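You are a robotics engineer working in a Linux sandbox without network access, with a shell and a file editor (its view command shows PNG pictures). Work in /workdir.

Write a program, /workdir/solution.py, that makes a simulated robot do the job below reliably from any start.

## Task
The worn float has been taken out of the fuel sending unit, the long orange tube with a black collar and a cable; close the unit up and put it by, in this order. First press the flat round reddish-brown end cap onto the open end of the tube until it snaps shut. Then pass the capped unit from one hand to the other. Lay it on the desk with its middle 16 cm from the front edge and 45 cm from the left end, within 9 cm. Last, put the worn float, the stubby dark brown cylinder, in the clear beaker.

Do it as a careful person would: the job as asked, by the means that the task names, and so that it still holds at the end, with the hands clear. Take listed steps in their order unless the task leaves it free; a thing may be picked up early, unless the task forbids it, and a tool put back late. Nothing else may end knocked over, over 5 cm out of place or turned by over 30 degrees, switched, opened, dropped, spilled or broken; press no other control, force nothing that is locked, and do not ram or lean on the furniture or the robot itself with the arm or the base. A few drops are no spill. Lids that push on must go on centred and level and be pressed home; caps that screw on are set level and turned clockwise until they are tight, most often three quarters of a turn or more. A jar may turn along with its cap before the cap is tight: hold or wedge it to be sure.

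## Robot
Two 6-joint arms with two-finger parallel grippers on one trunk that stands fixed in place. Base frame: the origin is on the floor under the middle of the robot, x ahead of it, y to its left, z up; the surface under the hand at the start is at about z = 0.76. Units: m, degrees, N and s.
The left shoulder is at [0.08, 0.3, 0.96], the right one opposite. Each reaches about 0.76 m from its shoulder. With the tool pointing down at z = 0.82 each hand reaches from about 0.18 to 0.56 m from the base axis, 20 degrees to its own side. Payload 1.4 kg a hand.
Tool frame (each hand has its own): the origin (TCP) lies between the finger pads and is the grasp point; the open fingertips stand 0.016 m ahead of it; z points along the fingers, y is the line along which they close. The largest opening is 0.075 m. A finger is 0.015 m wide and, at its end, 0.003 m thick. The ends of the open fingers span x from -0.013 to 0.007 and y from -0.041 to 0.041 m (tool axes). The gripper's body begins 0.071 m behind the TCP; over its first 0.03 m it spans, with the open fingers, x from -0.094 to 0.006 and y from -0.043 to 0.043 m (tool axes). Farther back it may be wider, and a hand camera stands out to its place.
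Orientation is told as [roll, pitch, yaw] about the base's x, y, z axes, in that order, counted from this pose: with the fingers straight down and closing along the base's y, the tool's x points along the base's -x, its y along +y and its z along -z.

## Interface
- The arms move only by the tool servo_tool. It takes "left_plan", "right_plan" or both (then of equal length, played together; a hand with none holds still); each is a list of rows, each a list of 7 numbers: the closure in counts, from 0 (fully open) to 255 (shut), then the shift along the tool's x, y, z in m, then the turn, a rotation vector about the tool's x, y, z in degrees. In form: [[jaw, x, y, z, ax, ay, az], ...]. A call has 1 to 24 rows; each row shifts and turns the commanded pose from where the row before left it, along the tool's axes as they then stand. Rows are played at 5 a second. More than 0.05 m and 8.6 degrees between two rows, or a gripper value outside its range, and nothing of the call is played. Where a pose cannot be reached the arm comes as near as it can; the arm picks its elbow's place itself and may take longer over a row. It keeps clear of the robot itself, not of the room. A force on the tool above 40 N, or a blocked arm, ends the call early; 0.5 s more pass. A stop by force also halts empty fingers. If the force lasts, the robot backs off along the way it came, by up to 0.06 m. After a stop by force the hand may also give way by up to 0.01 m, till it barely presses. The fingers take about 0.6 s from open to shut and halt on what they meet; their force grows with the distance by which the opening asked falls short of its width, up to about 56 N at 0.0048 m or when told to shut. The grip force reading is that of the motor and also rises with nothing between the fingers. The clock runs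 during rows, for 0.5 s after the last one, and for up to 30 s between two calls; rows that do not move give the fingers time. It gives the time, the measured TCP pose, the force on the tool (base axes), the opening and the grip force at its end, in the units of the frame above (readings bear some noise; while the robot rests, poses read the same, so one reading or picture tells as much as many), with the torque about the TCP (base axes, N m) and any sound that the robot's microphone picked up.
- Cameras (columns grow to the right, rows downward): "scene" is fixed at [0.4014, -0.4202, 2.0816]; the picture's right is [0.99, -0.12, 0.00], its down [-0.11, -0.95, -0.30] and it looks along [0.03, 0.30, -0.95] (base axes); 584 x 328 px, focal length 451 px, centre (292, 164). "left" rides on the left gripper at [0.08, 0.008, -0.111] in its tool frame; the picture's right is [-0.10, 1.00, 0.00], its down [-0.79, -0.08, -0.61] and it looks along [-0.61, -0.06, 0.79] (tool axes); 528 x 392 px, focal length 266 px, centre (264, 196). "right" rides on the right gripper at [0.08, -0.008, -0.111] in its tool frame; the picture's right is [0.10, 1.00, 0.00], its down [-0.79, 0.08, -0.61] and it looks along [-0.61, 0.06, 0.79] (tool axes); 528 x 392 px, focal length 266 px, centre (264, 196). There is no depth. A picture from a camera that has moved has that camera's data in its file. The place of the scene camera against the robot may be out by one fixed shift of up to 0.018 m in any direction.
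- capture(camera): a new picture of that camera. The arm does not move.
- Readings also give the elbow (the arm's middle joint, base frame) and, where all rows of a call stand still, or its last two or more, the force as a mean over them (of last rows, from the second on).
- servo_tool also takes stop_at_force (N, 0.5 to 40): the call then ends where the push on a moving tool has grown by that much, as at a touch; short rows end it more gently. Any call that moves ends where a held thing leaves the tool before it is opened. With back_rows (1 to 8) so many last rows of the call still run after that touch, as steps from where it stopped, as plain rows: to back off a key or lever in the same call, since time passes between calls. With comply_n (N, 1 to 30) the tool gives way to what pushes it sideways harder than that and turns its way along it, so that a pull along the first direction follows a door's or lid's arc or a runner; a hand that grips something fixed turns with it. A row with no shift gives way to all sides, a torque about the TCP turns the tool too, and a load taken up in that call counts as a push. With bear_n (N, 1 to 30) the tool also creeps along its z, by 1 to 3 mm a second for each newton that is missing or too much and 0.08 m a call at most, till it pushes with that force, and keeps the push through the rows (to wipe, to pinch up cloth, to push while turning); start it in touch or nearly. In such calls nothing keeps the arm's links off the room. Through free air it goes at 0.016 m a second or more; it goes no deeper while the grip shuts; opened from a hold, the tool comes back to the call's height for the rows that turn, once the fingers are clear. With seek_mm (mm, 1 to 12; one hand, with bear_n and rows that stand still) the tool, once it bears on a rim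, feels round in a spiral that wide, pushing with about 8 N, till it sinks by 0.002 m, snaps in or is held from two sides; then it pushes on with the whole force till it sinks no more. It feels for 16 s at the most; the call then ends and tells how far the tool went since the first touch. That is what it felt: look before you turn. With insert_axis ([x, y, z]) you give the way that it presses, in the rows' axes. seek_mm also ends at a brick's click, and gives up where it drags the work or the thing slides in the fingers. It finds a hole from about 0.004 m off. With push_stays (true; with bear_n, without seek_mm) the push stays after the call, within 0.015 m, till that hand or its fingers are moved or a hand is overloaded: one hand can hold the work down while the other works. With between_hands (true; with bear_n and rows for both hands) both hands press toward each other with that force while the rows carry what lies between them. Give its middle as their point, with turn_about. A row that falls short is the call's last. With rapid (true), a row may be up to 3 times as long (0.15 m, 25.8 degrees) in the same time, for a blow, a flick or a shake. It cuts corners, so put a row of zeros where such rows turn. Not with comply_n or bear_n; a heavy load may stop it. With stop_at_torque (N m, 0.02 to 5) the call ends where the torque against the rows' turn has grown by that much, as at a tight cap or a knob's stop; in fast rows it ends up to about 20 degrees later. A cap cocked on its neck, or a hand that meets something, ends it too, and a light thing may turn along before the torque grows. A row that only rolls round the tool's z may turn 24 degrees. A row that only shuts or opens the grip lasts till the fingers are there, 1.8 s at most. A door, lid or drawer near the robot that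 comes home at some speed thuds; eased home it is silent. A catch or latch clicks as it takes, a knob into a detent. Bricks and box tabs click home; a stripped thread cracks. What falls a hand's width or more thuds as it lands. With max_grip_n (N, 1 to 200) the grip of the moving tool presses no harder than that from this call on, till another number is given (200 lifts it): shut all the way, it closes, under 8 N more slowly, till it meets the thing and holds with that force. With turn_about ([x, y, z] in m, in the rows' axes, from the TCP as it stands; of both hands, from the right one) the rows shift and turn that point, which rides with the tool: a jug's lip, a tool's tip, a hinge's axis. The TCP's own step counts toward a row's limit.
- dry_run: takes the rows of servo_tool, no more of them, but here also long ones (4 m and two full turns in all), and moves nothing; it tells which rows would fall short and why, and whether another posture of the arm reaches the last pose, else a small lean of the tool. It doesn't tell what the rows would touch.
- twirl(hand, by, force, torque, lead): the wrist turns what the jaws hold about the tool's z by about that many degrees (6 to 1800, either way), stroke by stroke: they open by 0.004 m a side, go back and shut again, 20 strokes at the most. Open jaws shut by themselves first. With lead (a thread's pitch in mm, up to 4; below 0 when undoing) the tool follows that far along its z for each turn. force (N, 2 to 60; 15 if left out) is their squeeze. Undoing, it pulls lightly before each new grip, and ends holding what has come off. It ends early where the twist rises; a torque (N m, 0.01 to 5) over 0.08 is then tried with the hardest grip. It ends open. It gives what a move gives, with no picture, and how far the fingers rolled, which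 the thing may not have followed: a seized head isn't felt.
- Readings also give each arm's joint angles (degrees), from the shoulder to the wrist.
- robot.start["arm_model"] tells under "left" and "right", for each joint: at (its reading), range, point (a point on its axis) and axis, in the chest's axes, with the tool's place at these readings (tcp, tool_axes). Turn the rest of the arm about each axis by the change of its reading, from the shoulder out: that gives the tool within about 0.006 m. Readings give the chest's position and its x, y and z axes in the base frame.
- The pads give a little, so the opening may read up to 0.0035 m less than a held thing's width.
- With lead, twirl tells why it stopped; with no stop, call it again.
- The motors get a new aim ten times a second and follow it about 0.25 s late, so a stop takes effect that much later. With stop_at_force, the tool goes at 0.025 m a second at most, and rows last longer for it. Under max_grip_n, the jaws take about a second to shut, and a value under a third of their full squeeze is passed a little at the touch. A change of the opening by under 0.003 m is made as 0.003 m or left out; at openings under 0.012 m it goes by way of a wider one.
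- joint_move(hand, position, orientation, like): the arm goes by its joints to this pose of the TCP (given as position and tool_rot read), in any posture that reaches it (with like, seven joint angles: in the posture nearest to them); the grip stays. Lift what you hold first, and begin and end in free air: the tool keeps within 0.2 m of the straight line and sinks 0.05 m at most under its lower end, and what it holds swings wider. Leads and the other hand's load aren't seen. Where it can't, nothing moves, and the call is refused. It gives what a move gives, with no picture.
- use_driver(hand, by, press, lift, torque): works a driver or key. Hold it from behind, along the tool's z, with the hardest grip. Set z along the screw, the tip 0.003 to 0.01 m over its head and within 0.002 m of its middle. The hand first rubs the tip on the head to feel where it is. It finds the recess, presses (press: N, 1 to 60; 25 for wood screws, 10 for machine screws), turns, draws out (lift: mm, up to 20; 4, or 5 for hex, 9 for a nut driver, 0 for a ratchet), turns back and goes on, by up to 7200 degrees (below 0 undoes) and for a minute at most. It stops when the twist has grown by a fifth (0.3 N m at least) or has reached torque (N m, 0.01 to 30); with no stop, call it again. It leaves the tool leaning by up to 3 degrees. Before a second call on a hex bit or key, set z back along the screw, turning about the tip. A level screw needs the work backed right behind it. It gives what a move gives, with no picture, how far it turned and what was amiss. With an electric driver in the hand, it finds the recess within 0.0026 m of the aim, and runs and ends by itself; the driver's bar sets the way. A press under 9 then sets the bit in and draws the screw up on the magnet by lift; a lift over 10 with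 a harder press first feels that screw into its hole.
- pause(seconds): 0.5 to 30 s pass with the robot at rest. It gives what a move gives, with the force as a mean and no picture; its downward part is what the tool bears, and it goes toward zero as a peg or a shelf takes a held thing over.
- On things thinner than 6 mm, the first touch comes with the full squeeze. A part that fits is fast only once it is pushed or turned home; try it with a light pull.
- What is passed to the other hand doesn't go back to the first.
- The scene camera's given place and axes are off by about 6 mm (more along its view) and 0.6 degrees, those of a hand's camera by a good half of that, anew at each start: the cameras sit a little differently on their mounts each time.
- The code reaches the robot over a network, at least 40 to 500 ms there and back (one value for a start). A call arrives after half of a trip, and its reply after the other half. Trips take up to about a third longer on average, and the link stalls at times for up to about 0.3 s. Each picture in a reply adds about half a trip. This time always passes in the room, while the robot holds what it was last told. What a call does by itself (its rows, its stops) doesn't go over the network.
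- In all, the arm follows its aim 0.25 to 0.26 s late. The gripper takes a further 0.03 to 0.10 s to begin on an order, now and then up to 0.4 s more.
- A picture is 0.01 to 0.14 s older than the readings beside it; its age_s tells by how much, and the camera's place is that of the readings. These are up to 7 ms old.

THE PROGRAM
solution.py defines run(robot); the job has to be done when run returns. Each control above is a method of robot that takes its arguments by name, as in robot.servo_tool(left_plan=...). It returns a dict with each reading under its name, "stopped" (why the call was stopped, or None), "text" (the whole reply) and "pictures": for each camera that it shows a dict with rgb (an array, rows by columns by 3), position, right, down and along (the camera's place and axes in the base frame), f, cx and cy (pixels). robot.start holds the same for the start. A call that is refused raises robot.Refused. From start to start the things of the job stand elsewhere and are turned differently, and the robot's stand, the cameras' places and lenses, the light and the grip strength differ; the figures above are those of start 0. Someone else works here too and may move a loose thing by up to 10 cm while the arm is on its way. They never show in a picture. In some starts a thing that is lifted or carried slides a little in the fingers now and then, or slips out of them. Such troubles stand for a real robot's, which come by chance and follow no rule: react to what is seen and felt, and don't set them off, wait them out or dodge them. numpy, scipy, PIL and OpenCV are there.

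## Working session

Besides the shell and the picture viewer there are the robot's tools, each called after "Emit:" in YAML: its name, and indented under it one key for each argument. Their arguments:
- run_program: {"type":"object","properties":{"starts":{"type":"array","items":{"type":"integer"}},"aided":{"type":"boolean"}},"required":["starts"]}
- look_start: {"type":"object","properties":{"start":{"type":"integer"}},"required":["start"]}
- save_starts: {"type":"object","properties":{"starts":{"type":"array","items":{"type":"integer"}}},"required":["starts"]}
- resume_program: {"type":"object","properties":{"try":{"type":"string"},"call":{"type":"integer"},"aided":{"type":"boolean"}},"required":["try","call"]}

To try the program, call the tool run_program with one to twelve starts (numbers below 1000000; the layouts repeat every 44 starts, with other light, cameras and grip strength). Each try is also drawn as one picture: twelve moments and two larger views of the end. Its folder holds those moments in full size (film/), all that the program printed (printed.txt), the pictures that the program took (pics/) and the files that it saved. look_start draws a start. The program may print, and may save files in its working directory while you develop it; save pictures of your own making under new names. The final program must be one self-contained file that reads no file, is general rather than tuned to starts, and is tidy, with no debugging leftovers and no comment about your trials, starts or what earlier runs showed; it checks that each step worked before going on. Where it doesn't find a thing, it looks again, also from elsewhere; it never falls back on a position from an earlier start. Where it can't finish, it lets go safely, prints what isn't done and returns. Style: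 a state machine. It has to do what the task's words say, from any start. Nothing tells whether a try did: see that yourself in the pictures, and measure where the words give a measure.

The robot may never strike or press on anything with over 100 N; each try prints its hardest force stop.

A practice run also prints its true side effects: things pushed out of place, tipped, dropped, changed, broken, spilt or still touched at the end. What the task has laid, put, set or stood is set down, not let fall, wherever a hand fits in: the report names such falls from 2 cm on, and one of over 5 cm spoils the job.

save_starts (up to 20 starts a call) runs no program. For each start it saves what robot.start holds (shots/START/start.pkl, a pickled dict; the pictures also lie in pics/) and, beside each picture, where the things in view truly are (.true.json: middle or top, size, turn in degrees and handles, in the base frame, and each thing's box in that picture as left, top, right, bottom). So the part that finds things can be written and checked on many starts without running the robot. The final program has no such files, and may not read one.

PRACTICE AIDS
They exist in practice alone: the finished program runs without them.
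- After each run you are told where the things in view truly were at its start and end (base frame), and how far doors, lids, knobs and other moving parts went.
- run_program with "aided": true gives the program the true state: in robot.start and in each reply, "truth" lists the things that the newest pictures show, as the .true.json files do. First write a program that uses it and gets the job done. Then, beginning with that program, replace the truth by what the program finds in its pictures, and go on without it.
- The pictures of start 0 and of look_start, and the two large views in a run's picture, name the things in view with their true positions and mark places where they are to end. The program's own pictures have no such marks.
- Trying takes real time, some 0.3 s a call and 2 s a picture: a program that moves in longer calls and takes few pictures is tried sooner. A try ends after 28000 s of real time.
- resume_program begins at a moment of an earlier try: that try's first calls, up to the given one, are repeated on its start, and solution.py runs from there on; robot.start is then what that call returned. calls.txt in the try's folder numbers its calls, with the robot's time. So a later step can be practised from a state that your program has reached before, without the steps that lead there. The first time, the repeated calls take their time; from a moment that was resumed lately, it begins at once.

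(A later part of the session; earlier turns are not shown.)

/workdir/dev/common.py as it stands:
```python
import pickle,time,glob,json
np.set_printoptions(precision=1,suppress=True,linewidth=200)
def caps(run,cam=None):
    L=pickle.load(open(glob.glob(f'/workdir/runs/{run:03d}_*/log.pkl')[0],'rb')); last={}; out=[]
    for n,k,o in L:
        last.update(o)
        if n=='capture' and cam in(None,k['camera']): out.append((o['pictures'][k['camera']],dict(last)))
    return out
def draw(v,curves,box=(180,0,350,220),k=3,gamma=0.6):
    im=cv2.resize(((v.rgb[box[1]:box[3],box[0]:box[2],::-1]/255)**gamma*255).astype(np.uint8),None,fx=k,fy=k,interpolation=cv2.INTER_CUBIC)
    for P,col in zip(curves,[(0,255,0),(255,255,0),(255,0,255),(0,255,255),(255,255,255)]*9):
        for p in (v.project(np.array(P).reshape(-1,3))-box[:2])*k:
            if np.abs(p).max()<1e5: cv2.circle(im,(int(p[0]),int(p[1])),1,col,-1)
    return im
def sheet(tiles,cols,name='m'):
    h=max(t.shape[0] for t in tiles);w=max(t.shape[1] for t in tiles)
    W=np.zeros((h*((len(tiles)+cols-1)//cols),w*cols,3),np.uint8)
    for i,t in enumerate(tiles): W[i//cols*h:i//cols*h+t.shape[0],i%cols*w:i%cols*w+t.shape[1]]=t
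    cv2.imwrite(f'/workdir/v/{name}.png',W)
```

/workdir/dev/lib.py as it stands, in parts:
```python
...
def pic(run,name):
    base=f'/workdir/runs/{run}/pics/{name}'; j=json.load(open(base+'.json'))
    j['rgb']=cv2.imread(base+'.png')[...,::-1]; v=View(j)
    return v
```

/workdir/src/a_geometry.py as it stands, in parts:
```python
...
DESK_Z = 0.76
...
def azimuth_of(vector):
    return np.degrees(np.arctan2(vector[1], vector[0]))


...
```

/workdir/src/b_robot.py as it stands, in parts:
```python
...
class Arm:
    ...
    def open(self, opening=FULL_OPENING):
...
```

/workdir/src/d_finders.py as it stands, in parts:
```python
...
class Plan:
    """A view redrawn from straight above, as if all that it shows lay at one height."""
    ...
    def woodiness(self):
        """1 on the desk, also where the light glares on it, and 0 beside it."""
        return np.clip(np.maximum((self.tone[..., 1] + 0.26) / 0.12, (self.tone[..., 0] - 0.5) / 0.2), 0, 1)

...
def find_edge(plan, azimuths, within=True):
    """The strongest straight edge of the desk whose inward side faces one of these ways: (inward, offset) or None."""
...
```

```bash
cd /workdir && cat > /tmp/t.py <<'E'
exec(open('/workdir/dev/lib.py').read())
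T=[]
front=None
for n in ['005_scene','007_left','009_left','019_left','021_left','023_left','036_scene','038_left']:
    v=pic('053_start244',n)
    plan = Plan(v, v.origin + 0.3 * v.axes[:, 2], DESK_Z, min(v.origin[2] - DESK_Z, 1.1), 0.004)
    f=find_edge(plan, np.arange(-70, 70, 0.5))
    if 'scene' in n: front=f
    inward,offset=front; depth=plan.points@inward-offset
    print(n,v.wood,f and (round(azimuth_of(f[0]),1),round(f[1],3)),[find_edge(plan,[azimuth_of(inward)-90+d],(depth>0)&(depth<.7)) is not None for d in(-6,-4,-2,0,2,4,6)])
    T.append(cv2.resize(np.dstack([plan.woodiness()*plan.seen*255]*3).astype(np.uint8),(330,330)))
sheet(T,4)
E
python3 /tmp/t.py; ls runs/053_start244/pics/*.png | sed -n 17,30p | xargs -n1 basename | tr '\n' ' '
```

```text
005_scene [4.323 0.424 0.555] (np.float64(6.5), np.float64(0.314)) [False, False, False, False, False, False, False]
007_left [4.277 0.479 0.644] None [True, True, True, False, False, False, False]
009_left [4.382 0.482 0.65 ] None [True, True, True, False, False, False, False]
019_left [4.46  0.47  0.601] (np.float64(66.5), np.float64(0.278)) [True, True, True, False, False, False, False]
021_left [4.242 0.492 0.656] None [True, True, True, False, False, False, False]
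023_left [4.189 0.478 0.66 ] None [True, True, True, True, False, False, False]
036_scene [4.31  0.424 0.555] (np.float64(6.5), np.float64(0.314)) [False, False, False, False, False, False, False]
038_left [4.237 0.48  0.645] None [True, True, True, False, False, False, False]
036_scene.png 038_left.png 040_left.png 043_left.png 045_left.png 047_left.png 050_left.png 052_left.png 054_left.png 057_scene.png 061_right.png 063_right.png 065_right.png 074_right.png 
```

View /workdir/v/m.png

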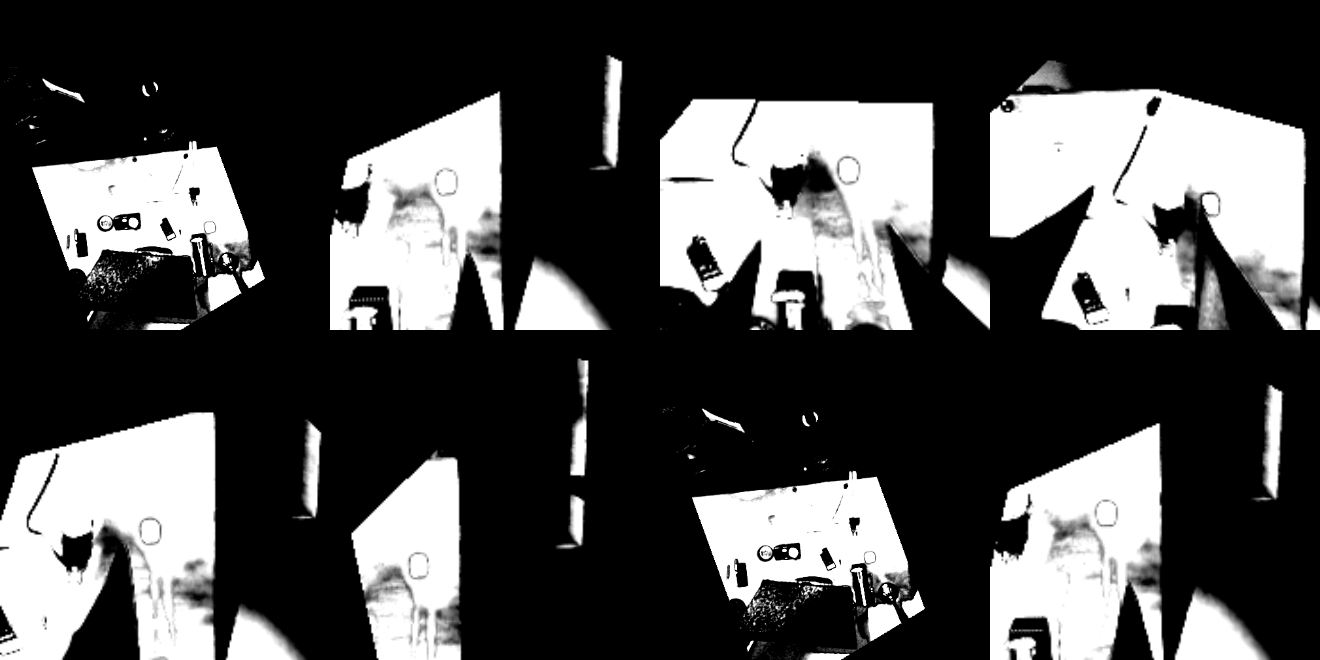

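```bash
cd /workdir && wc -l src/*.py solution.py && cat src/e_job.py
```

```text
   131 src/a_geometry.py
   260 src/b_robot.py
   243 src/c_vision.py
   278 src/d_finders.py
   611 src/e_job.py
    20 src/x_collect.py
    19 src/x_probe.py
    21 src/x_slip.py
    19 src/x_test.py
    12 src/x_window.py
    37 src/y_debug.py
  1560 solution.py
  3211 total
# ---------------------------------------------------------------- the desk

TIPS = np.array([-0.002, 0.0, FINGERTIP_Z])
TUBE_SEAT = np.array([0.0, 0.0, -0.005])
TRAVEL_Z = 0.93


def cheapest(options, possible, what):
    """The first of the (cost, option) pairs, by cost, that is possible."""
    for _, option in sorted(options, key=lambda pair: pair[0]):
        if possible(option):
            return option
    raise OutOfReach(f"no pose is within reach {what}")


def from_above(arm, anchor):
    """Ways to bring a point of the hand onto a thing's top, or astride the float if that lies on its side.
    Each way is a cost and a function from the thing's sighting to the hand's pose."""
    def way(swing, lean):
        def pose(seen):
            if seen.axis[2] > -0.5:
                return Pose.placing(anchor, seen.at(FLOAT.shape.length / 2) + 0.004 * UP, tool_axes(seen.axis, lean))
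            return Pose.placing(anchor, seen.face, tool_axes(heading(arm.outward(seen.face) + swing), lean))
        return pose
    return [(abs(swing) / 90 + abs(lean - 21) / 12, way(swing, lean))
            for swing in range(-90, 91, 15) for lean in (10, 21, 30, 40, 50)]


def astride(arm):
    """Ways to grip the unit where it balances."""
    def way(lean, roll):
        return lambda seen: Pose.placing(TUBE_SEAT, seen.at(BALANCE), tool_axes(-seen.axis, lean, roll * arm.sign))
    return [(abs(lean - 12) / 5 + abs(roll - 6) / 10, way(lean, roll))
            for lean in (0, 6, 12, 17, 22, 26) for roll in (-10, 0, 6, 12, 25, 35, 45)]


def holding_unit(held, depth, point, forward, roll):
    """The pose of a hand that brings the tube, `depth` from its collar, to a point, the collar lying `forward`."""
    return Pose.placing(held.at(depth), point, tool_axes(forward, -np.degrees(np.arcsin(held.axis[2])), roll))


def taking_over(tube, depth):
    """The pose in which the right hand grips the tube from the side."""
    return Pose.placing(TUBE_SEAT, tube.at(depth), tool_axes(-tube.axis, 22, -67))


def capping(held, mouth, gap):
    """The pose of a hand that holds the cap square before the tube's mouth."""
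    axes = tool_axes(heading(azimuth_of(mouth.axis)), 78)
    return Pose.placing(held.at(CAP.shape.length), mouth.at(-gap), turn_between(axes @ held.axis, mouth.axis) @ axes)


def travel(arm, goal, height=TRAVEL_Z, pace=1.0):
    """Up, across and down."""
    def raised(pose):
        return pose.shifted(UP * max(height - pose.position[2], 0))
    arm.move(raised(arm.aim), raised(goal), goal, pace=pace)


def aside(arm, swing, reach, height, lean):
    """A pose that is swung by so many degrees to the arm's own side."""
    way = heading(swing * arm.sign)
    return Pose(arm.shoulder + reach * way + height * UP, tool_axes(way, lean))


class Desk:
    """What is known of the desk and of the things on it, and how the arms get to them."""

    def __init__(self, rig):
        self.rig = rig
        self.frame = None
        self.places = {}
        self.misses = collections.Counter()

    @property
    def goal(self):
        return self.frame.to_room([GOAL_FROM_LEFT, GOAL_FROM_FRONT, 0])

    def park(self, *arms):
        """Swing arms out of the scene camera's view of the desk."""
        ways = {}
        for arm in arms:
            reach = across(arm.aim.position - arm.shoulder, UP)
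            unfold = UP * max(0.95 - arm.aim.position[2], 0) + unit(reach) * max(0.27 - np.linalg.norm(reach), 0)
            ways[arm] = arm.aim.shifted(unfold), aside(arm, 55, 0.28, 0.96, 0)
            if np.linalg.norm(reach) < 0.2:
                arm.swing_to(ways[arm][0])
        self.rig.move(ways)

    def wide_views(self, arm):
        """Views of the desk: the scene camera's, then the hand's on a far sweep and on a near one."""
        self.park(arm)
        yield self.rig.look()
        for swings, reach, lean in (((30, 5, -20, -45), 0.33, 15), ((-40, -10, 20, 50), 0.28, 3)):
            for swing in swings:
                arm.move(aside(arm, swing, reach, 1.02, lean), rest=1)
                yield arm.look()

    def find_corner(self):
        """Set the desk's frame: its origin is the front left corner, x runs along the front edge and y inward."""
        front = None
        for view in self.wide_views(self.rig.left):
            plan = Plan(view, view.origin + 0.3 * view.axes[:, 2], DESK_Z, min(view.origin[2] - DESK_Z, 1.1), 0.004)
            front = front or find_edge(plan, np.arange(-70, 70, 0.5))
            if front:
                inward, offset = front
                depth = plan.points @ inward - offset
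                end = find_edge(plan, [azimuth_of(inward) - 90], (depth > 0) & (depth < 0.7))
                if end:
                    corner = inward * offset + end[0] * end[1] + DESK_Z * UP
                    self.frame = Pose(corner, np.column_stack([end[0], inward, UP]))
                    return
        raise Setback("the desk's front left corner is not to be seen")

    def guesses(self, view, thing):
        """Where on the near part of the desk a view seems to show a thing, the likeliest place first."""
        return [guess for guess in thing.guesses(view, self.frame.to_room([0.55, 0.0, 0]), 0.5)
                if -0.03 < self.frame.to_tool(guess.face)[1] < 0.4]

    def scan(self, *things):
        """Note where the scene camera shows these things, near where they were last. Gives those that it shows."""
        view, shown = self.rig.look(), {}
        for thing in things:
            for guess in self.guesses(view, thing):
                taken = any(np.linalg.norm(guess.face - other.face) < 0.035 for other in shown.values())
                if not taken and np.linalg.norm(guess.face - self.places.get(thing, guess).face) < 0.14:
                    shown.setdefault(thing, guess)
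        [note('scan', thing.name, guess) for thing, guess in shown.items()]  #D
        self.places.update(shown)
        return shown

    def tightness(self, points, margin, *ignored):
        """By how much points come nearer than a margin to the things on the desk."""
        worst = 0.0
        for thing, seen in self.places.items():
            tops, radius = thing.posts(seen)
            for top in tops if thing not in ignored else ():
                gaps = np.maximum(np.linalg.norm((points - top)[:, :2], axis=1) - radius, points[:, 2] - top[2])
                worst = max(worst, margin - gaps.min())
        return worst

    def hints(self, arm, thing):
        if thing in self.places:
            yield self.places[thing]
        for view in self.wide_views(arm):
            yield from self.guesses(view, thing)[:2]

    def best_way(self, arm, thing, ways, gap):
        """The cheapest way to a thing that is within reach and keeps clear of the others."""
        seen, body, options = self.places[thing], hand_points(arm.opening), []
        if thing is FLOAT and self.tightness(seen.face[None], 0, FLOAT, UNIT) > 0:
            raise OutOfReach("the fingers do not fit between the float and the beaker")
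        for cost, way in ways:
            swept = np.vstack([way(seen).backed_off(step).to_room(body) for step in np.linspace(0, gap, 8)])
            options.append((cost + 150 * self.tightness(swept, 0.02, thing), way))
        return cheapest(options, lambda way: arm.reaches(way(seen), way(seen).backed_off(gap)), "of the " + thing.name)

    def look_at(self, arm, thing):
        """Look at a thing from the hand. Gives how far it is from where it was thought to be, or None if unseen."""
        found = thing.find(arm.masked(arm.look()), self.places[thing])
        note('close', thing.name, found, found and (found.face - self.places[thing].face) * 1e3)  #D
        if found is None:
            return None
        before, self.places[thing] = self.places[thing], found
        return np.linalg.norm(found.face - before.face) if found.axis @ before.axis > 0.9 else np.inf

    def follow(self, arm, thing, ways, gaps):
        """Go toward a thing along the fingers, looking anew at each gap, and begin again if it has moved."""
        for _ in range(5):
            way = self.best_way(arm, thing, ways, gaps[0])
            travel(arm, way(self.places[thing]).backed_off(gaps[0]))
            for gap in gaps:
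                if gap != gaps[0]:
                    arm.settle(way(self.places[thing]).backed_off(gap), 0.004, 2)
                moved = self.look_at(arm, thing)
                if moved is None and gap == gaps[0]:
                    return None
                if moved is None or moved > 0.01 + 0.2 * gap:
                    arm.move(arm.aim.backed_off(gaps[0] - gap))
                    break
            else:
                return way
        return None

    def close_in(self, arm, thing, ways, gaps):
        """Bring a hand close to a thing, searching for it if need be. Gives the way that was taken."""
        for self.places[thing] in self.hints(arm, thing):
            with contextlib.suppress(OutOfReach):
                way = self.follow(arm, thing, ways, gaps)
                if way:
                    return way
        self.places.pop(thing, None)
        self.misses[arm, thing] += 1
        raise Setback(f"the {thing.name} is nowhere within the {arm.side} hand's reach")


# ---------------------------------------------------------------- the job

MOST_SETBACKS = 7
# How far above the mouth the cap is aimed, for each try at pressing it on.
CAP_LIFTS = (0.001, 0.0025, 0.0, 0.004, 0.001, -0.002)
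STEPS = {"cap": "press the cap onto the tube", "pass": "pass the unit to the other hand",
         "lay": "lay the unit at its place", "float": "put the float in the beaker"}


class Job:
    """The state machine: each state does one step, checks it, and gives the next state."""

    def __init__(self, robot):
        self.rig = Rig(robot)
        self.left, self.right = self.rig.left, self.rig.right
        self.desk = Desk(self.rig)
        self.done = set()
        self.mouth = None
        self.cap_lifts = itertools.cycle(CAP_LIFTS)
        self.resting = {}

    # -------- helpers

    def see_load(self, arm, shift, lean, least_support):
        """Look how a thing lies in the hand, as it may have slid or swivelled between the pads. Gives the view."""
        arm.check_load()
        view, pads = arm.look(), -arm.held.face @ arm.held.axis
        found = arm.load.shape.fit(view, arm.held.in_room(arm.pose), shift, shift, lean, pivot=max(pads, 0))
        note(arm.load.name, 'in', arm.side, arm.opening, found.in_tool(arm.pose), 'was', arm.held)  #D
        if found.support > least_support:
            arm.held = found.in_tool(arm.pose)
        return view

    def pick_up(self, arm, thing, *squeezes):
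        arm.grip(thing, self.desk.places[thing], *squeezes)
        self.resting[arm] = arm.pose
        arm.weight = thing.weight
        arm.move(arm.aim.shifted(0.028 * UP), pace=0.4)
        arm.check_load()
        if arm.force[2] < -18:
            self.rig.ease({arm: 0})
            arm.open(arm.opening + 0.014)
            raise Setback(f"the {thing.name} is stuck fast and would have to be forced", self.give_up)
        del self.desk.places[thing]

    def set_down(self, arm):
        """Lower what a hand holds until the desk bears it, let go and draw back."""
        thing = arm.load
        arm.settle(self.resting[arm].shifted(0.015 * UP), 0.004, 2, pace=0.4)
        slack = arm.pose.position[2] - arm.aim.position[2]
        for _ in range(12):
            arm.move(arm.aim.shifted(-0.006 * UP), pace=0.2)
            note('lower', (arm.pose.position - self.resting[arm].position) * 1e3, arm.pose.position[2] - arm.aim.position[2] - slack, self.rig.reading[arm.side + '_contact_force'])  #D
            if arm.pose.position[2] - arm.aim.position[2] - slack > 0.009 + 0.002 * arm.weight:
                break
        self.rig.ease({arm: 0})
        self.desk.places[thing] = arm.held.in_room(arm.pose)
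        arm.open(arm.opening + 0.014)
        arm.move(arm.aim.backed_off(0.14), pace=0.6)

    def put_back(self, arm):
        """Set a hand's load down where it came from, and clear the way."""
        if arm.holds(arm.load):
            arm.weight = arm.load.weight
            travel(arm, self.resting[arm].shifted(0.05 * UP), pace=0.6)
            self.set_down(arm)
            self.desk.park(arm)

    def float_arms(self):
        """Both arms, the better one for the float first: it has missed less, has the float, or is nearer."""
        spots = [self.desk.places[thing].face for thing in (FLOAT, BEAKER) if thing in self.desk.places]
        return sorted((self.right, self.left), key=lambda arm: (
            self.desk.misses[arm, FLOAT] + self.desk.misses[arm, BEAKER], arm.load is not FLOAT,
            max((np.linalg.norm(spot - arm.shoulder) for spot in spots), default=0)))

    def see_mouth(self, doubt, lean):
        """Look at the cap and at the mouth beyond it. Gives how far the mouth was off, or None if unseen."""
        arm = self.right
        view = arm.masked(self.see_load(arm, 0.002, 2, 0.7))
        found = MOUTH.centred_on_hole(view, MOUTH.fit(view, self.mouth, doubt, doubt, lean))
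        mouth_note(self, found)  #D
        if found.support < 0.75:
            return None
        before, self.mouth = self.mouth, found
        return np.linalg.norm(found.face - before.face)

    def unit_is_at_goal(self):
        return np.linalg.norm((self.desk.places[UNIT].at(MIDDLE) - self.desk.goal)[:2]) < GOAL_RADIUS - 0.015

    # -------- states

    def survey(self):
        for arm in (self.left, self.right):
            arm.calibrate()
        self.desk.park(self.left, self.right)
        self.desk.find_corner()
        self.desk.park(self.left)
        self.desk.scan(UNIT, CAP, FLOAT, BEAKER)
        note('goal', self.desk.goal)  #D
        return self.place_beaker

    def place_beaker(self):
        """The hands have to keep clear of the beaker, so look closer if the scene camera shows it only faintly."""
        if BEAKER not in self.desk.places or self.desk.places[BEAKER].support < 0.92:
            with contextlib.suppress(Setback):
                self.desk.close_in(self.right, BEAKER, from_above(self.right, TIPS), (0.11,))
            self.desk.park(self.right)
        return self.choose_step

    def choose_step(self):
        if self.desk.frame is None:
            return self.survey
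        if "cap" not in self.done and self.right.load is not CAP:
            return self.take_cap
        if "lay" not in self.done and UNIT not in (self.left.load, self.right.load):
            return self.take_unit
        for step, state in (("cap", self.brace_unit), ("pass", self.offer_unit), ("lay", self.lay_unit)):
< truncated lines 328-337 >
        if self.left.holds(UNIT) and self.right.load is UNIT:
            self.right.open()
        for arm in sorted((self.right, self.left), key=lambda arm: arm.holds(arm.load)):
            arm.push = np.zeros(3)
            arm.move(arm.pose, rest=2)
            if arm.jaw == 255 and not arm.holds(arm.load):
                arm.open(arm.opening + 0.008)
            arm.move(arm.aim.backed_off(0.05 if arm.load else 0.1), pace=0.4)
            if not arm.load:
                self.desk.park(arm)
        if self.right.load is UNIT:
            self.done.add("pass")
        return self.choose_step

    def take_cap(self):
        arm = self.right
        self.put_back(self.left)
        arm.open(0.064)
        way = self.desk.close_in(arm, CAP, from_above(arm, TIPS), (0.14, 0.06, 0.018))
        arm.settle(way(self.desk.places[CAP]), 0.0015)
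        arm.move(arm.aim.shifted(-0.012 * UP), pace=0.15)
        self.pick_up(arm, CAP, 20, 200)
        arm.move(arm.aim.backed_off(0.1))
        self.see_load(arm, 0.003, 4, 0.6)
        travel(arm, aside(arm, 10, 0.38, TRAVEL_Z, 21))
        self.desk.scan(UNIT, FLOAT, BEAKER)
        return self.choose_step

    def take_unit(self):
        arm = self.right if "pass" in self.done else self.left
        arm.open()
        way = self.desk.close_in(arm, UNIT, astride(arm), (0.15, 0.07, 0.03))
        arm.settle(way(self.desk.places[UNIT]), 0.002, 3, pace=0.3)
        self.pick_up(arm, UNIT, 20, 200)
        arm.move(arm.aim.shifted(0.09 * UP), pace=0.5)
        self.see_load(arm, 0.003, 3, 0.4)
        return self.choose_step

    def brace_unit(self):
        """Tilt the unit, mouth up, and rest its other end on the desk, so that it stands firm against the push."""
        left, right, options = self.left, self.right, []
        for x, y, swing in itertools.product(np.arange(-0.12, 0.07, 0.03), np.arange(-0.06, 0.16, 0.03), (0, 12, 24)):
            mouth = Sighting(np.array([0.38 + x, 0.075 + y, DESK_Z + 0.216]), heading(60 + swing, -33))
            pose = holding_unit(left.held, BALANCE, mouth.at(TUBE_LENGTH - BALANCE), heading(60 + swing, -41), 10)
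            foot = self.desk.frame.to_tool(mouth.at(UNIT_LENGTH))
            if 0.05 < foot[0] < 0.38 and 0.05 < foot[1] < 0.3:
                tightness = self.desk.tightness(mouth.at(np.linspace(0, UNIT_LENGTH, 12)), 0.07)
                options.append((np.hypot(x, y) + swing / 400 + 3 * tightness, (pose, mouth)))
        braced, self.mouth = cheapest(options, lambda option: left.reaches(option[0]) and right.reaches(
            *(capping(right.held, option[1], gap) for gap in (-0.02, 0.07))), "for pressing the cap on")
        note('brace', self.mouth)  #D
        left.weight = UNIT.weight
        left.move(braced.shifted(0.05 * UP), pace=0.6)
        self.rig.bear({left: (0, 0)}, 2)
        left.settle(braced, 0.004, 2, pace=0.3)
        left.check_load()
        staged = capping(right.held, self.mouth, 0.07)
        travel(right, staged.shifted(0.1 * heading(azimuth_of(self.mouth.axis) - 110)), staged.position[2])
        return self.line_up_cap

    def line_up_cap(self):
        """Bring the cap before the mouth, judging both in the same pictures."""
        arm = self.right
        for way in (0 * UP, UP, np.cross(self.mouth.axis, UP), np.cross(UP, self.mouth.axis)):
            arm.settle(capping(arm.held, self.mouth, 0.07).shifted(0.025 * way), 0.0045, 2)
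            if self.see_mouth(0.018, 5.5) is not None:
                break
        else:
            raise Setback("the tube's mouth is not to be seen")
        for _ in range(4):
            arm.settle(capping(arm.held, self.mouth, 0.03), 0.0025, 5)
            moved = self.see_mouth(0.006, 3)
            if moved is not None and moved < 0.005:
                return self.centre_cap
        raise Setback("the tube's mouth does not keep still")

    def centre_cap(self):
        """Lead the cap into the mouth, trimming its place on the way until the picture shows it centred."""
        arm, axis, lift = self.right, self.mouth.axis, next(self.cap_lifts) * UP
        leftward = unit(np.cross(UP, axis))
        arm.settle(capping(arm.held, self.mouth, 0.014).shifted(lift))
        for gap, looks in ((0.005, 6), (0.002, 3)):
            arm.settle(capping(arm.held, self.mouth, gap).shifted(lift), 0.0012)
            for _ in range(looks):
                found = TUBE_END.tracked(arm.masked(arm.look()), self.mouth)
                mouth_note(self, found)  #D
                if found.support > 0.6:
                    self.mouth = Sighting(found.face, axis)
                goal = capping(arm.held, self.mouth, gap).position + lift
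                miss = across(goal - arm.pose.position, axis)
                if abs(miss @ leftward) < 0.0007 and np.linalg.norm(miss) < 0.0016:
                    break
                arm.trim(goal, axis)
        return self.press_cap

    def press_cap(self):
        """Press with both hands against each other, harder and harder, until the snap is heard."""
        left, right = self.left, self.right
        start = right.pose.position
        note('trimmed', 0.004, np.zeros(3))  #D
        for force in range(3, 34, 3):
            push = force * self.mouth.axis
            self.rig.bear({left: (-push, 0), right: (push + 0.06 * force * UP, 0)}, 3)
            force == 6 and right.look()  #D
            note('push', force, left.pose.position * 1e3, right.pose.position * 1e3, self.rig.heard)  #D
            skidded = np.linalg.norm(across(right.pose.position - start, self.mouth.axis)) > 0.012
            if skidded or "snap" in self.rig.heard:
                break
        right.look()  #D
        self.rig.ease({left: 0, right: 0})
        if "snap" not in self.rig.heard:
            right.move(right.aim.shifted(-0.04 * self.mouth.axis), pace=0.3)
            raise Setback("the cap did not snap shut", self.line_up_cap)
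        return self.check_cap

    def check_cap(self):
        """Let the cap go, and see that the tube's mouth no longer shows."""
        arm = self.right
        cap = arm.held.in_room(arm.pose)
        self.done.add("cap")
        self.rig.heard = ""
        arm.open()
        arm.move(arm.aim.shifted(-0.06 * self.mouth.axis), pace=0.5)
        view = arm.look()
        capped, bare = CAP.shape.fit(view, cap, 0.008, 0.008, 5), MOUTH.fit(view, self.mouth, 0.008, 0.008, 5)
        note('capped', capped, bare)  #D
        arm.move(arm.aim.shifted(0.12 * heading(azimuth_of(self.mouth.axis) - 130)))
        if bare.support > max(capped.support + 0.1, 0.8):
            self.done.remove("cap")
            raise Setback("the cap did not stay on the tube")
        return self.choose_step

    def offer_unit(self):
        """Hold the unit level before the right hand, with the left hand rolled out of its way."""
        left, right, options = self.left, self.right, []
        self.see_load(left, 0.003, 4, 0.4)
        for x, y, swing in itertools.product(np.arange(-0.12, 0.05, 0.04), np.arange(0, 0.25, 0.04), (0, -15, 15, 30)):
            forward, seat = heading(10 + swing), np.array([0.46 + x, 0.07 + y, 0.96])
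            tube = Sighting(seat + BALANCE * forward, -forward)
            trespass = max(self.desk.frame.to_tool(tube.face)[0] - GOAL_FROM_LEFT, 0)
            options.append((np.hypot(x, y) + abs(swing) / 300 + 3 * trespass,
                            (holding_unit(left.held, BALANCE, seat, forward, 45), taking_over(tube, BALANCE + 0.05))))
        giving, taking = cheapest(options, lambda poses: left.reaches(poses[0]) and right.reaches(
            poses[1].backed_off(-0.02), poses[1].backed_off(0.1)), "for passing the unit")
        note('pass', giving.position, taking.position)  #D
        right.open()
        travel(right, taking.backed_off(0.17))
        self.rig.bear({left: (0, UNIT.weight)}, 2)
        left.move(left.aim.shifted(0.05 * UP), giving, pace=0.6)
        return self.take_over

    def take_over(self):
        """Grip the tube beside the left hand. A grip that is narrower than the left one's has caught only its edge."""
        left, right = self.left, self.right
        self.see_load(left, 0.003, 4, 0.4)
        tube, width = left.held.in_room(left.pose), left.opening
        depth = (left.pose.position - tube.face) @ tube.axis + 0.05
        for gap, doubt, lean in ((0.09, 0.012, 4), (0.045, 0.004, 1.5)):
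            right.settle(taking_over(tube, depth).backed_off(gap), 0.004, 2)
            found = UNIT.shape.fit(right.look(), tube, doubt, doubt, lean, pivot=depth)
            note('unit by right', gap, found, (found.face - tube.face) * 1e3)  #D
            if found.support < 0.35 or np.linalg.norm(across(found.at(depth) - tube.face, tube.axis)) > 3.5 * doubt:
                raise Setback("the right hand does not see the unit")
            tube = found
        right.settle(taking_over(tube, depth), 0.002, 3, pace=0.5)
        right.grip(UNIT, tube, 20, 200)
        note('openings', width, left.opening, right.opening)  #D
        if right.opening < width - 0.001:
            raise Setback("the right hand has no sure hold of the unit")
        self.resting[right] = right.pose.shifted((UNIT.level - tube.face[2]) * UP)
        return self.give_over

    def give_over(self):
        left, right = self.left, self.right
        self.rig.ease({left: 0, right: UNIT.weight})
        left.open()
        left.move(left.aim.backed_off(0.1), pace=0.5)
        right.check_load()
        self.done.add("pass")
        self.desk.park(left)
        return self.choose_step

    def lay_unit(self):
        """Lay it collar first, a little left of the goal: let go, it may roll to the right onto its heavy side."""
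        arm, frame, options = self.right, self.desk.frame, []
        body, along = hand_points(0.058), np.linspace(-0.5, 0.5, 12)[:, None] * UNIT_LENGTH
        for x, y, swing, roll in itertools.product((-0.04, -0.025, 0, 0.025, 0.045), (-0.02, 0, 0.02),
                                                   range(-60, 51, 10), (-12, -25, -35, -45)):
            middle = frame.to_room([GOAL_FROM_LEFT + x, GOAL_FROM_FRONT + y, 0.031])
            forward = heading(azimuth_of(frame.axes[:, 1]) + swing, -3)
            hand = holding_unit(arm.held, MIDDLE, middle, forward, roll).to_room(body)
            tube_and_cable = middle + along * forward + 0.03 * frame.axes[:, 0]
            tightness = self.desk.tightness(hand, 0.03) + self.desk.tightness(tube_and_cable, 0.08) / 2
            options.append((np.hypot(x + 0.025, y) + abs(swing - 10) / 800 + abs(roll + 25) / 600 + 4 * tightness,
                            (middle, forward, roll)))
        lying = cheapest(options, lambda lying: arm.reaches(holding_unit(arm.held, MIDDLE, *lying)),
                         "for laying the unit down")
        note('lay', frame.to_tool(lying[0]), azimuth_of(lying[1]), lying[2])  #D
        self.resting[arm] = holding_unit(arm.held, MIDDLE, *lying)
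        arm.move(self.resting[arm].shifted(0.13 * UP), self.resting[arm].shifted(0.05 * UP), pace=0.6)
        self.see_load(arm, 0.002, 3, 0.6)
        self.resting[arm] = holding_unit(arm.held, MIDDLE, *lying)
        self.set_down(arm)
        return self.check_unit

    def check_unit(self):
        """See that the unit lies at its place; if the scene camera leaves doubt, look from the hand."""
        self.done.discard("lay")
        self.desk.park(self.right, self.left)
        if UNIT not in self.desk.scan(UNIT, FLOAT, BEAKER) or not self.unit_is_at_goal():
            self.desk.close_in(self.right, UNIT, astride(self.right), (0.15,))
            if not self.unit_is_at_goal():
                raise Setback("the unit does not lie at its place", self.take_unit)
            self.desk.park(self.right)
        note('laid', (self.desk.places[UNIT].at(MIDDLE) - self.desk.goal) * 1e3)  #D
        self.done.add("lay")
        return self.choose_step

    def take_float(self):
        arm, other = self.float_arms()
        self.put_back(other)
        arm.open(0.052)
        way = self.desk.close_in(arm, FLOAT, from_above(arm, TIPS + [0.003, 0, 0]), (0.14, 0.06, 0.018))
        arm.settle(way(self.desk.places[FLOAT]).shifted(-0.009 * UP), 0.0015, 5)
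        self.pick_up(arm, FLOAT, 30)
        arm.move(arm.aim.backed_off(0.1))
        self.see_load(arm, 0.002, 4, 0.6)
        return self.choose_step

    def put_float(self):
        """Lower the float into the beaker until the fingertips are inside its rim."""
        arm = self.float_arms()[0]
        way = self.desk.close_in(arm, BEAKER, from_above(arm, TIPS), (0.11, 0.05))
        over = way(self.desk.places[BEAKER])
        arm.settle(over.shifted(0.035 * UP), 0.003, 2)
        for height in (0.005, 0.04):
            arm.settle(over.shifted(height * UP), 0.002, 3, pace=0.4)
            moved = self.desk.look_at(arm, BEAKER)
            if moved is not None:
                break
        if moved is None or moved > 0.015:
            raise Setback("the beaker is not under the float")
        over = way(self.desk.places[BEAKER])
        arm.settle(over.shifted(0.002 * UP), 0.002, 3, pace=0.4)
        arm.settle(over.shifted(-0.009 * UP), 0.002, 2, pace=0.2)
        return self.release_float

    def release_float(self):
        """Let it go, then narrow the fingers before drawing back: spread, they may wedge in the beaker and lift it."""
        arm = self.float_arms()[0]
        for slack in (0.005, 0.009):
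            arm.open(2 * FLOAT.radius + slack)
            arm.open(FLOAT.radius)
            if arm.opening < 1.5 * FLOAT.radius:
                break
        arm.move(arm.aim.shifted(0.03 * UP), pace=0.3)
        for step in (0.03, 0.05):
            arm.move(arm.aim.backed_off(step))
            if BEAKER.shows_float(arm.look(), self.desk.places[BEAKER]):
                self.done.add("float")
                return self.check_unit
        raise Setback("the float is not to be seen in the beaker")

    def give_up(self):
        """Put down whatever is held and clear the hands."""
        for arm in sorted((self.right, self.left), key=lambda arm: arm.load is not None):
            with contextlib.suppress(Setback):
                self.put_back(arm)
            with contextlib.suppress(Setback):
                arm.open(arm.opening + 0.008)
                self.desk.park(arm)


def run(robot):
    job = Job(robot)
    state, setbacks = job.survey, collections.Counter()
    while state:
        TAG[0] = state.__name__; state == job.choose_step or note('STATE', state.__name__)  #D
        try:
            state = state()
        except Setback as setback:
            print(f"{state.__name__}: {setback.reason}")
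            note('SETBACK', setback.reason)  #D
            setbacks[state] += 1
            state = job.give_up if setbacks[state] > MOST_SETBACKS else setback.next_state or job.recover
    for step, words in STEPS.items():
        if step not in job.done:
            print("Not done:", words)
```

```bash
cd /workdir && sed -n 320,342p src/e_job.py; cat src/d_finders.py
```

```text
    def recover(self):
        """Find out what each hand still holds, and draw the hands back, the empty ones first and all the way."""
        if self.right.load is CAP and "snap" in self.rig.heard:
            return self.check_cap
        if self.left.holds(UNIT) and self.right.load is UNIT:
            self.right.open()
        for arm in sorted((self.right, self.left), key=lambda arm: arm.holds(arm.load)):
            arm.push = np.zeros(3)
            arm.move(arm.pose, rest=2)
            if arm.jaw == 255 and not arm.holds(arm.load):
                arm.open(arm.opening + 0.008)
            arm.move(arm.aim.backed_off(0.05 if arm.load else 0.1), pace=0.4)
            if not arm.load:
                self.desk.park(arm)
        if self.right.load is UNIT:
            self.done.add("pass")
        return self.choose_step

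    def take_cap(self):
        arm = self.right
        self.put_back(self.left)
        arm.open(0.064)
        way = self.desk.close_in(arm, CAP, from_above(arm, TIPS), (0.14, 0.06, 0.018))
# ---------------------------------------------------------------- finding things

def likeness(tone, tint, spread):
    return np.exp(-0.5 * (((tone - tint) / spread) ** 2).sum(-1))


class Plan:
    """A view redrawn from straight above, as if all that it shows lay at one height."""

    def __init__(self, view, middle, height, extent, cell=0.002):
        steps = np.arange(-extent, extent, cell)
        grid = np.meshgrid(middle[0] + steps, middle[1] + steps, [height], indexing="ij")
        self.points, self.cell = np.concatenate(grid, -1), cell
        self.tone = view.tone_at(self.points)
        self.seen = view.sees(self.points)

    def woodiness(self):
        """1 on the desk, also where the light glares on it, and 0 beside it."""
        return np.clip(np.maximum((self.tone[..., 1] + 0.26) / 0.12, (self.tone[..., 0] - 0.5) / 0.2), 0, 1)

    def mean_within(self, values, reach):
        disc = cv2.getStructuringElement(cv2.MORPH_ELLIPSE, (2 * int(reach / self.cell) + 1,) * 2)
        return cv2.filter2D(values, -1, disc / disc.sum())

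    def blobs(self, values, radius):
        return self.mean_within(values, 0.85 * radius) - 1.2 * self.mean_within(values, 2.6 * radius)

    def rings(self, radius):
        brightness = np.where(self.seen, self.tone[..., 0], np.nan).astype(np.float32)
        brightness = cv2.GaussianBlur(brightness, (0, 0), 0.7)
        total = 0
        for way in circle(np.zeros(3), 1, count=28)[:, :2]:
            inner, on, outer = (np.roll(brightness, np.round(way * (radius / self.cell + step)).astype(int), (0, 1))
                                for step in (-3, 0, 3))
            dip = np.fmax(np.minimum(inner, outer) - on, 0)
            total += dip / (dip + 0.03) / 28
        return total

    def peaks(self, score, least, count):
        """The best places, as (score, point)."""
        tops = (score == ndimage.maximum_filter(score, int(0.04 / self.cell))) & (score > least)
        return sorted(zip(score[tops], self.points[tops]), key=lambda peak: -peak[0])[:count]


class Tube(Cylinder):
    """The unit's tube, placed by where it leaves the black collar."""

    def colour_score(self, view, face, axis):
        def blackness(points):
            return np.clip((-view.tone_at(points)[..., 1] - 0.1) / 0.2, 0, 1)

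        side = unit(np.cross(axis, view.origin - face))
        near = np.cross(side, axis)
        ways = np.array([np.cos(angle) * near + np.sin(angle) * side for angle in (-0.7, 0, 0.7)])
        collar, tube = face - 0.004 * axis + 0.03 * ways, face + 0.014 * axis + TUBE_RADIUS * ways
        return 0.15 * (blackness(collar) - blackness(tube)).mean(0)


class Mouth(Cylinder):
    """The tube's open end: a reddish rim round a darker hole."""

    def colour_score(self, view, face, axis):
        spokes = unit(np.cross(axis[:, None], circle(np.zeros(3), 1, axis[0], 10)))
        hole, rim, _ = tones = [view.tone_at(face[:, None] + radius * spokes) for radius in (0.0165, 0.0204, 0.026)]
        red = [np.clip((tone[..., 1] + 0.38) / 0.15, 0, 1) for tone in tones]
        return 0.1 * (2 * np.clip((rim - hole)[..., 0] / 0.25, -1, 1) + red[0] + red[1] - red[2]).mean(-1)

    def centred_on_hole(self, view, found):
        """Highlights shift the outer edges, so the distance is taken from the edge of the hole alone."""
        spokes = circle(np.zeros(3), BORE_RADIUS, found.axis, 96)
        offset, support = refine(view, lambda shift: (found.face + shift[..., None, :] + spokes,
                                                    np.cross(found.axis, spokes)), np.zeros(3), [0.008] * 3)
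        return found._replace(face=found.face + offset) if support > 0.85 and np.linalg.norm(offset) < 0.008 else found


class TubeEnd(Cylinder):
    """What shows of the tube's open end when the cap hides the hole."""

    def tracked(self, view, guess):
        """Where it is when it can only have strayed a little, and mostly sideways."""
        left = unit(np.cross(UP, guess.axis))
        ways, spread = np.array([left, np.cross(guess.axis, left)]), [0.003, 0.001, 0.015, 0.01]

        def placed(params):
            return guess.face + params[..., :2] @ ways, unit(guess.axis + params[..., 2:] @ ways)

        def curves_of(params):
            return self.outline(view.origin, *placed(params))

        params = search(lambda trials, blur: view.edge_score(curves_of(trials), blur), spread, 1500)
        params, support = refine(view, curves_of, params, spread)
        return Sighting(*placed(params), support)


class Thing:
    """A thing of the job. `guesses` tells roughly where a view shows it; `confirm` fits its outline to a guess.
    `level` is the height of its face when it rests on the desk."""

    weight = 0.0

    def find(self, view, expected):
        """Its sighting in a close view, or None. Away from where it is expected it has to show more clearly."""
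        def merit(found):
            astray = np.linalg.norm(found.face - expected.face) > 0.035
            return (found.support - 0.13 * astray) * (abs(found.face[2] - self.level) < 0.035)

        best = self.confirm(view, expected)
        if merit(best) < self.least_support + 0.2:
            guesses = self.guesses(view, expected.face, 0.17)
            best = max([best] + [self.confirm(view, guess) for guess in guesses], key=merit)
        return best if merit(best) > self.least_support else None

    def posts(self, seen):
        """Upright cylinders that stand for it as an obstacle: the middles of their tops, and their radius."""
        return [seen.face], self.radius


class Solid(Thing):
    """A short cylinder of one tint."""

    least_support = 0.62

    def __init__(self, name, shape, tint):
        self.name, self.shape, self.tint = name, shape, np.array(tint)
        self.level, self.radius = DESK_Z + shape.length, shape.radius + shape.flare * shape.length

    def guesses(self, view, middle, extent):
        plan = Plan(view, middle, self.level, extent, 0.0016)
        tinted = likeness(plan.tone, self.tint, (0.7, 0.11, 0.11)) * plan.seen
        blobs = plan.blobs(tinted, self.shape.radius)
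        cells = blobs > max(np.sort(blobs, None)[-6000], 0)
        blur = round(max(0.6, 0.0012 * view.focal / np.linalg.norm(middle - view.origin)), 1)
        score = 0.35 * plan.mean_within(tinted, 0.85 * self.radius) + 0.2 * cv2.blur(plan.woodiness(), (41, 41))
        if cells.any():
            outlines = self.shape.outline(view.origin, plan.points[cells], np.tile(-UP, (cells.sum(), 1)))
            score[cells] += view.edge_score(outlines, blur)
        return [Sighting(point, -UP, merit) for merit, point in plan.peaks(score, 0.7, 4)]

    def confirm(self, view, guess):
        distance = np.linalg.norm(guess.face - view.origin)
        found = self.shape.fit(view, Sighting(guess.face, -UP), 0.003 + self.shape.length / 6, 0.07 * distance, 4, 2)
        return found._replace(support=(found.support - self.off_colour(view, found.face)) * (found.axis[2] < -0.98))

    def off_colour(self, view, middle):
        tint = np.median(view.tone_at(circle(middle, 0.65 * self.shape.radius)), 0)
        return 0.18 * (np.abs(tint - self.tint)[1:] > (0.13, 0.2)).any()


class Float(Solid):
    """The float, which may also lie on its side; its face is then the end that is toward the camera."""

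    def confirm(self, view, guess):
        half = self.shape.length / 2
        middle, trials = guess.at(half), []
        standing = super().confirm(view, Sighting(middle + half * UP, -UP))
        if standing.support > 0.8:
            return standing
        for swing in range(-75, 76, 30):
            axis = heading(azimuth_of(middle - view.origin) + swing)
            found = self.shape.fit(view, Sighting(middle - half * axis, axis), 0.007, 0.012, 10, 1, half)
            edge_on = found.axis @ unit(found.face - view.origin) < 0.25
            support = found.support - self.off_colour(view, found.at(half)) - 0.14 * edge_on
            trials.append(found._replace(support=support * (abs(found.axis[2]) < 0.2)))
        lying = max(trials, key=lambda trial: trial.support)
        return lying if lying.support > max(standing.support + 0.08, 0.7) else standing


class Beaker(Thing):
    """The clear beaker, told by the thin dark line of its rim and by its greyish foot."""

    name, level, radius, least_support = "beaker", DESK_Z + 0.094, 0.0342, 0.52
    tint, foot_radius, foot_depth, least_rim = (-0.03, -0.155, -0.26), 0.029, 0.087, 0.31

    def guesses(self, view, middle, extent):
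        rim, foot = (Plan(view, middle, self.level - depth, extent) for depth in (0, self.foot_depth))
        rings = np.max([rim.rings(self.radius * scale) for scale in (0.88, 0.94, 1, 1.06, 1.12)], 0)
        grey = foot.blobs(likeness(foot.tone, self.tint, (0.25, 0.06, 0.1)) * foot.seen, self.foot_radius)
        score = 0.5 * rings + 0.35 * ndimage.maximum_filter(grey, 7) + 0.2 * cv2.blur(rim.woodiness(), (51, 51))
        cells, spokes = score > max(np.sort(score, None)[-8000], 0.3), circle(np.zeros(3), 1, count=40)
        if cells.any():
            tops, tangents = rim.points[cells][:, None], np.cross(UP, spokes)
            score[cells] += (0.5 * view.line_score((tops + self.radius * spokes, tangents), 0.9)
                             + 0.7 * view.edge_score((tops - 0.089 * UP + 0.031 * spokes, tangents), 0.7))
        return [Sighting(point, -UP, merit) for merit, point in rim.peaks(score, 0.65, 4)]

    def fit(self, view, guess):
        """Gives its sighting, supported by the rim alone, and how well the foot shows."""
        ways, ring = basis(unit(guess.face - view.origin)), circle(np.zeros(3), 1, count=64)

        def placed(params):
            return guess.face + params[..., :3] @ ways, unit(params[..., 3:] @ np.eye(3)[:2] - UP)

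        def rim_and_foot(params, blur):
            face, axis = (part[..., None, :] for part in placed(params))
            spokes = unit(np.cross(axis, ring))
            foot = view.tone_at(face + self.foot_depth * axis + 0.85 * self.foot_radius * spokes[..., ::4, :])
            return (view.line_score((face + self.radius * spokes, np.cross(axis, spokes)), blur),
                    0.3 * likeness(foot, self.tint, (0.3, 0.08, 0.13)).mean(-1))

        spread = [0.005, 0.005, 0.06 * np.linalg.norm(guess.face - view.origin), 0.06, 0.06]
        params = search(lambda trials, blur: sum(rim_and_foot(trials, blur)), spread, 6000)
        rim, foot = rim_and_foot(params, 1.0)
        rim /= max(view.sees(circle(placed(params)[0], self.radius)).mean() + 0.1, 0.65)
        return Sighting(*placed(params), rim), foot

    def confirm(self, view, guess):
        (face, axis, rim), foot = self.fit(view, guess)
        return Sighting(face, axis, (rim + foot) * (rim > self.least_rim and foot > (0.08 if rim > 0.55 else 0.17)))

    def shows_float(self, view, seen):
        """Whether it still stands where it was seen, with a dark grey patch as large as the float over its foot."""
        found, _ = self.fit(view, seen)
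        middle = seen.at(self.foot_depth - FLOAT.radius)
        plan = Plan(view, middle, middle[2], self.foot_radius)
        grey = cv2.blur(likeness(plan.tone, (-0.25, -0.33, -0.4), (0.4, 0.07, 0.13)) * plan.seen, (11, 11))
        inside = np.linalg.norm(plan.points - middle, axis=-1) < 0.022
        return found.support > self.least_rim and grey[inside].max() > 0.5


class Unit(Thing):
    """The sending unit. Its face is where the tube leaves the collar, and its axis runs from there to the mouth."""

    name, level, radius, least_support, weight = "unit", DESK_Z + COLLAR_RADIUS, TUBE_RADIUS, 0.65, 3.2
    shape = Tube(TUBE_RADIUS, TUBE_LENGTH, [(TUBE_RADIUS, 0, 30, 0.42), (COLLAR_RADIUS, 0.005, 48, 0.7)], 60)

    def guesses(self, view, middle, extent):
        plan = Plan(view, middle, DESK_Z + 0.04, extent + 0.05, 0.003)
        black = likeness(plan.tone, (-0.7, -0.42, -0.45), (0.6, 0.14, 0.22)) * plan.seen
        axes = np.array([heading(azimuth, -3) for azimuth in np.arange(0, 360, 1.5)])
        starts = 0.033 * axes + np.linspace(-0.009, 0.009, 7)[:, None, None] * np.cross(UP, axes)
        trials = []
        for darkness, collar in plan.peaks(plan.blobs(black, 0.033), 0.15, 8):
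            body = view.tone_at(collar + axes[:, None] * np.linspace(0.05, 0.28, 12)[:, None])
            score = view.edge_score(self.shape.outline(view.origin, collar + starts, axes), 1.5)
            score = score * (body[..., 1] > -0.25).mean(-1) + 0.2 * darkness
            offset, way = np.unravel_index(score.argmax(), score.shape)
            trials.append(Sighting(collar + starts[offset, way], axes[way], score.max()))
        if not trials:
            return []
        best = max(trials, key=lambda trial: trial.support)
        if np.linalg.norm(best.face - view.origin) > 0.7:
            found = self.shape.fit(view, best, 0.006, 0.001, 1.0, 1)
        else:
            found = self.shape.fit(view, Sighting(best.at(0.02), best.axis), 0.014, 0.025, 4)
        return [found] if found.support > 0.35 else []

    def confirm(self, view, guess):
        doubt = 0.035 * np.linalg.norm(guess.face - view.origin)
        return self.shape.fit(view, guess, doubt, doubt, 4)

    def posts(self, seen):
        return seen.at(np.arange(-0.09, TUBE_LENGTH, 0.03)) + 0.03 * UP, 0.03


CAP = Solid("cap", Cylinder(0.0202, 0.0098, [(0.0202, 0, 48, 1), (0.0039, -0.0008, 12, 1)], 3, flare=0.21),
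            (0.05, -0.07, -0.3))
FLOAT = Float("float", Cylinder(0.016, 0.03, [(0.016, 0, 48, 1)], 12), (-0.15, -0.265, -0.355))
BEAKER, UNIT = Beaker(), Unit()
MOUTH = Mouth(TUBE_RADIUS, 0.10, [(TUBE_RADIUS, 0, 20, 1), (BORE_RADIUS, 0, 72, 1)], 26, far_end=False)
TUBE_END = TubeEnd(TUBE_RADIUS, 0.10, [(TUBE_RADIUS, 0, 30, 0.35)], 26, far_end=False)


def find_edge(plan, azimuths, within=True):
    """The strongest straight edge of the desk whose inward side faces one of these ways: (inward, offset) or None."""
    wood = cv2.GaussianBlur(plan.woodiness(), (0, 0), 1.5)
    slope = np.stack(np.gradient(wood), -1)
    used = ndimage.binary_erosion(plan.seen, iterations=4) & (np.linalg.norm(slope, axis=-1) > 0.02) & within
    slope, points = slope[used], plan.points[used]
    best, longest = None, 0.15
    for inward in map(heading, azimuths):
        votes = np.maximum(slope @ inward[:2] - 2 * np.abs(slope @ [inward[1], -inward[0]]), 0)
        counts, offsets = np.histogram(points @ inward, np.arange(-1.5, 1.5, plan.cell), weights=votes)
        lengths = np.convolve(counts, [0.5, 0.9, 1, 1.1, 1, 0.9, 0.5], "same") * plan.cell
        if lengths.max() > longest:
            best, longest = (inward, offsets[lengths.argmax()] + plan.cell / 2), lengths.max()
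    return best
```

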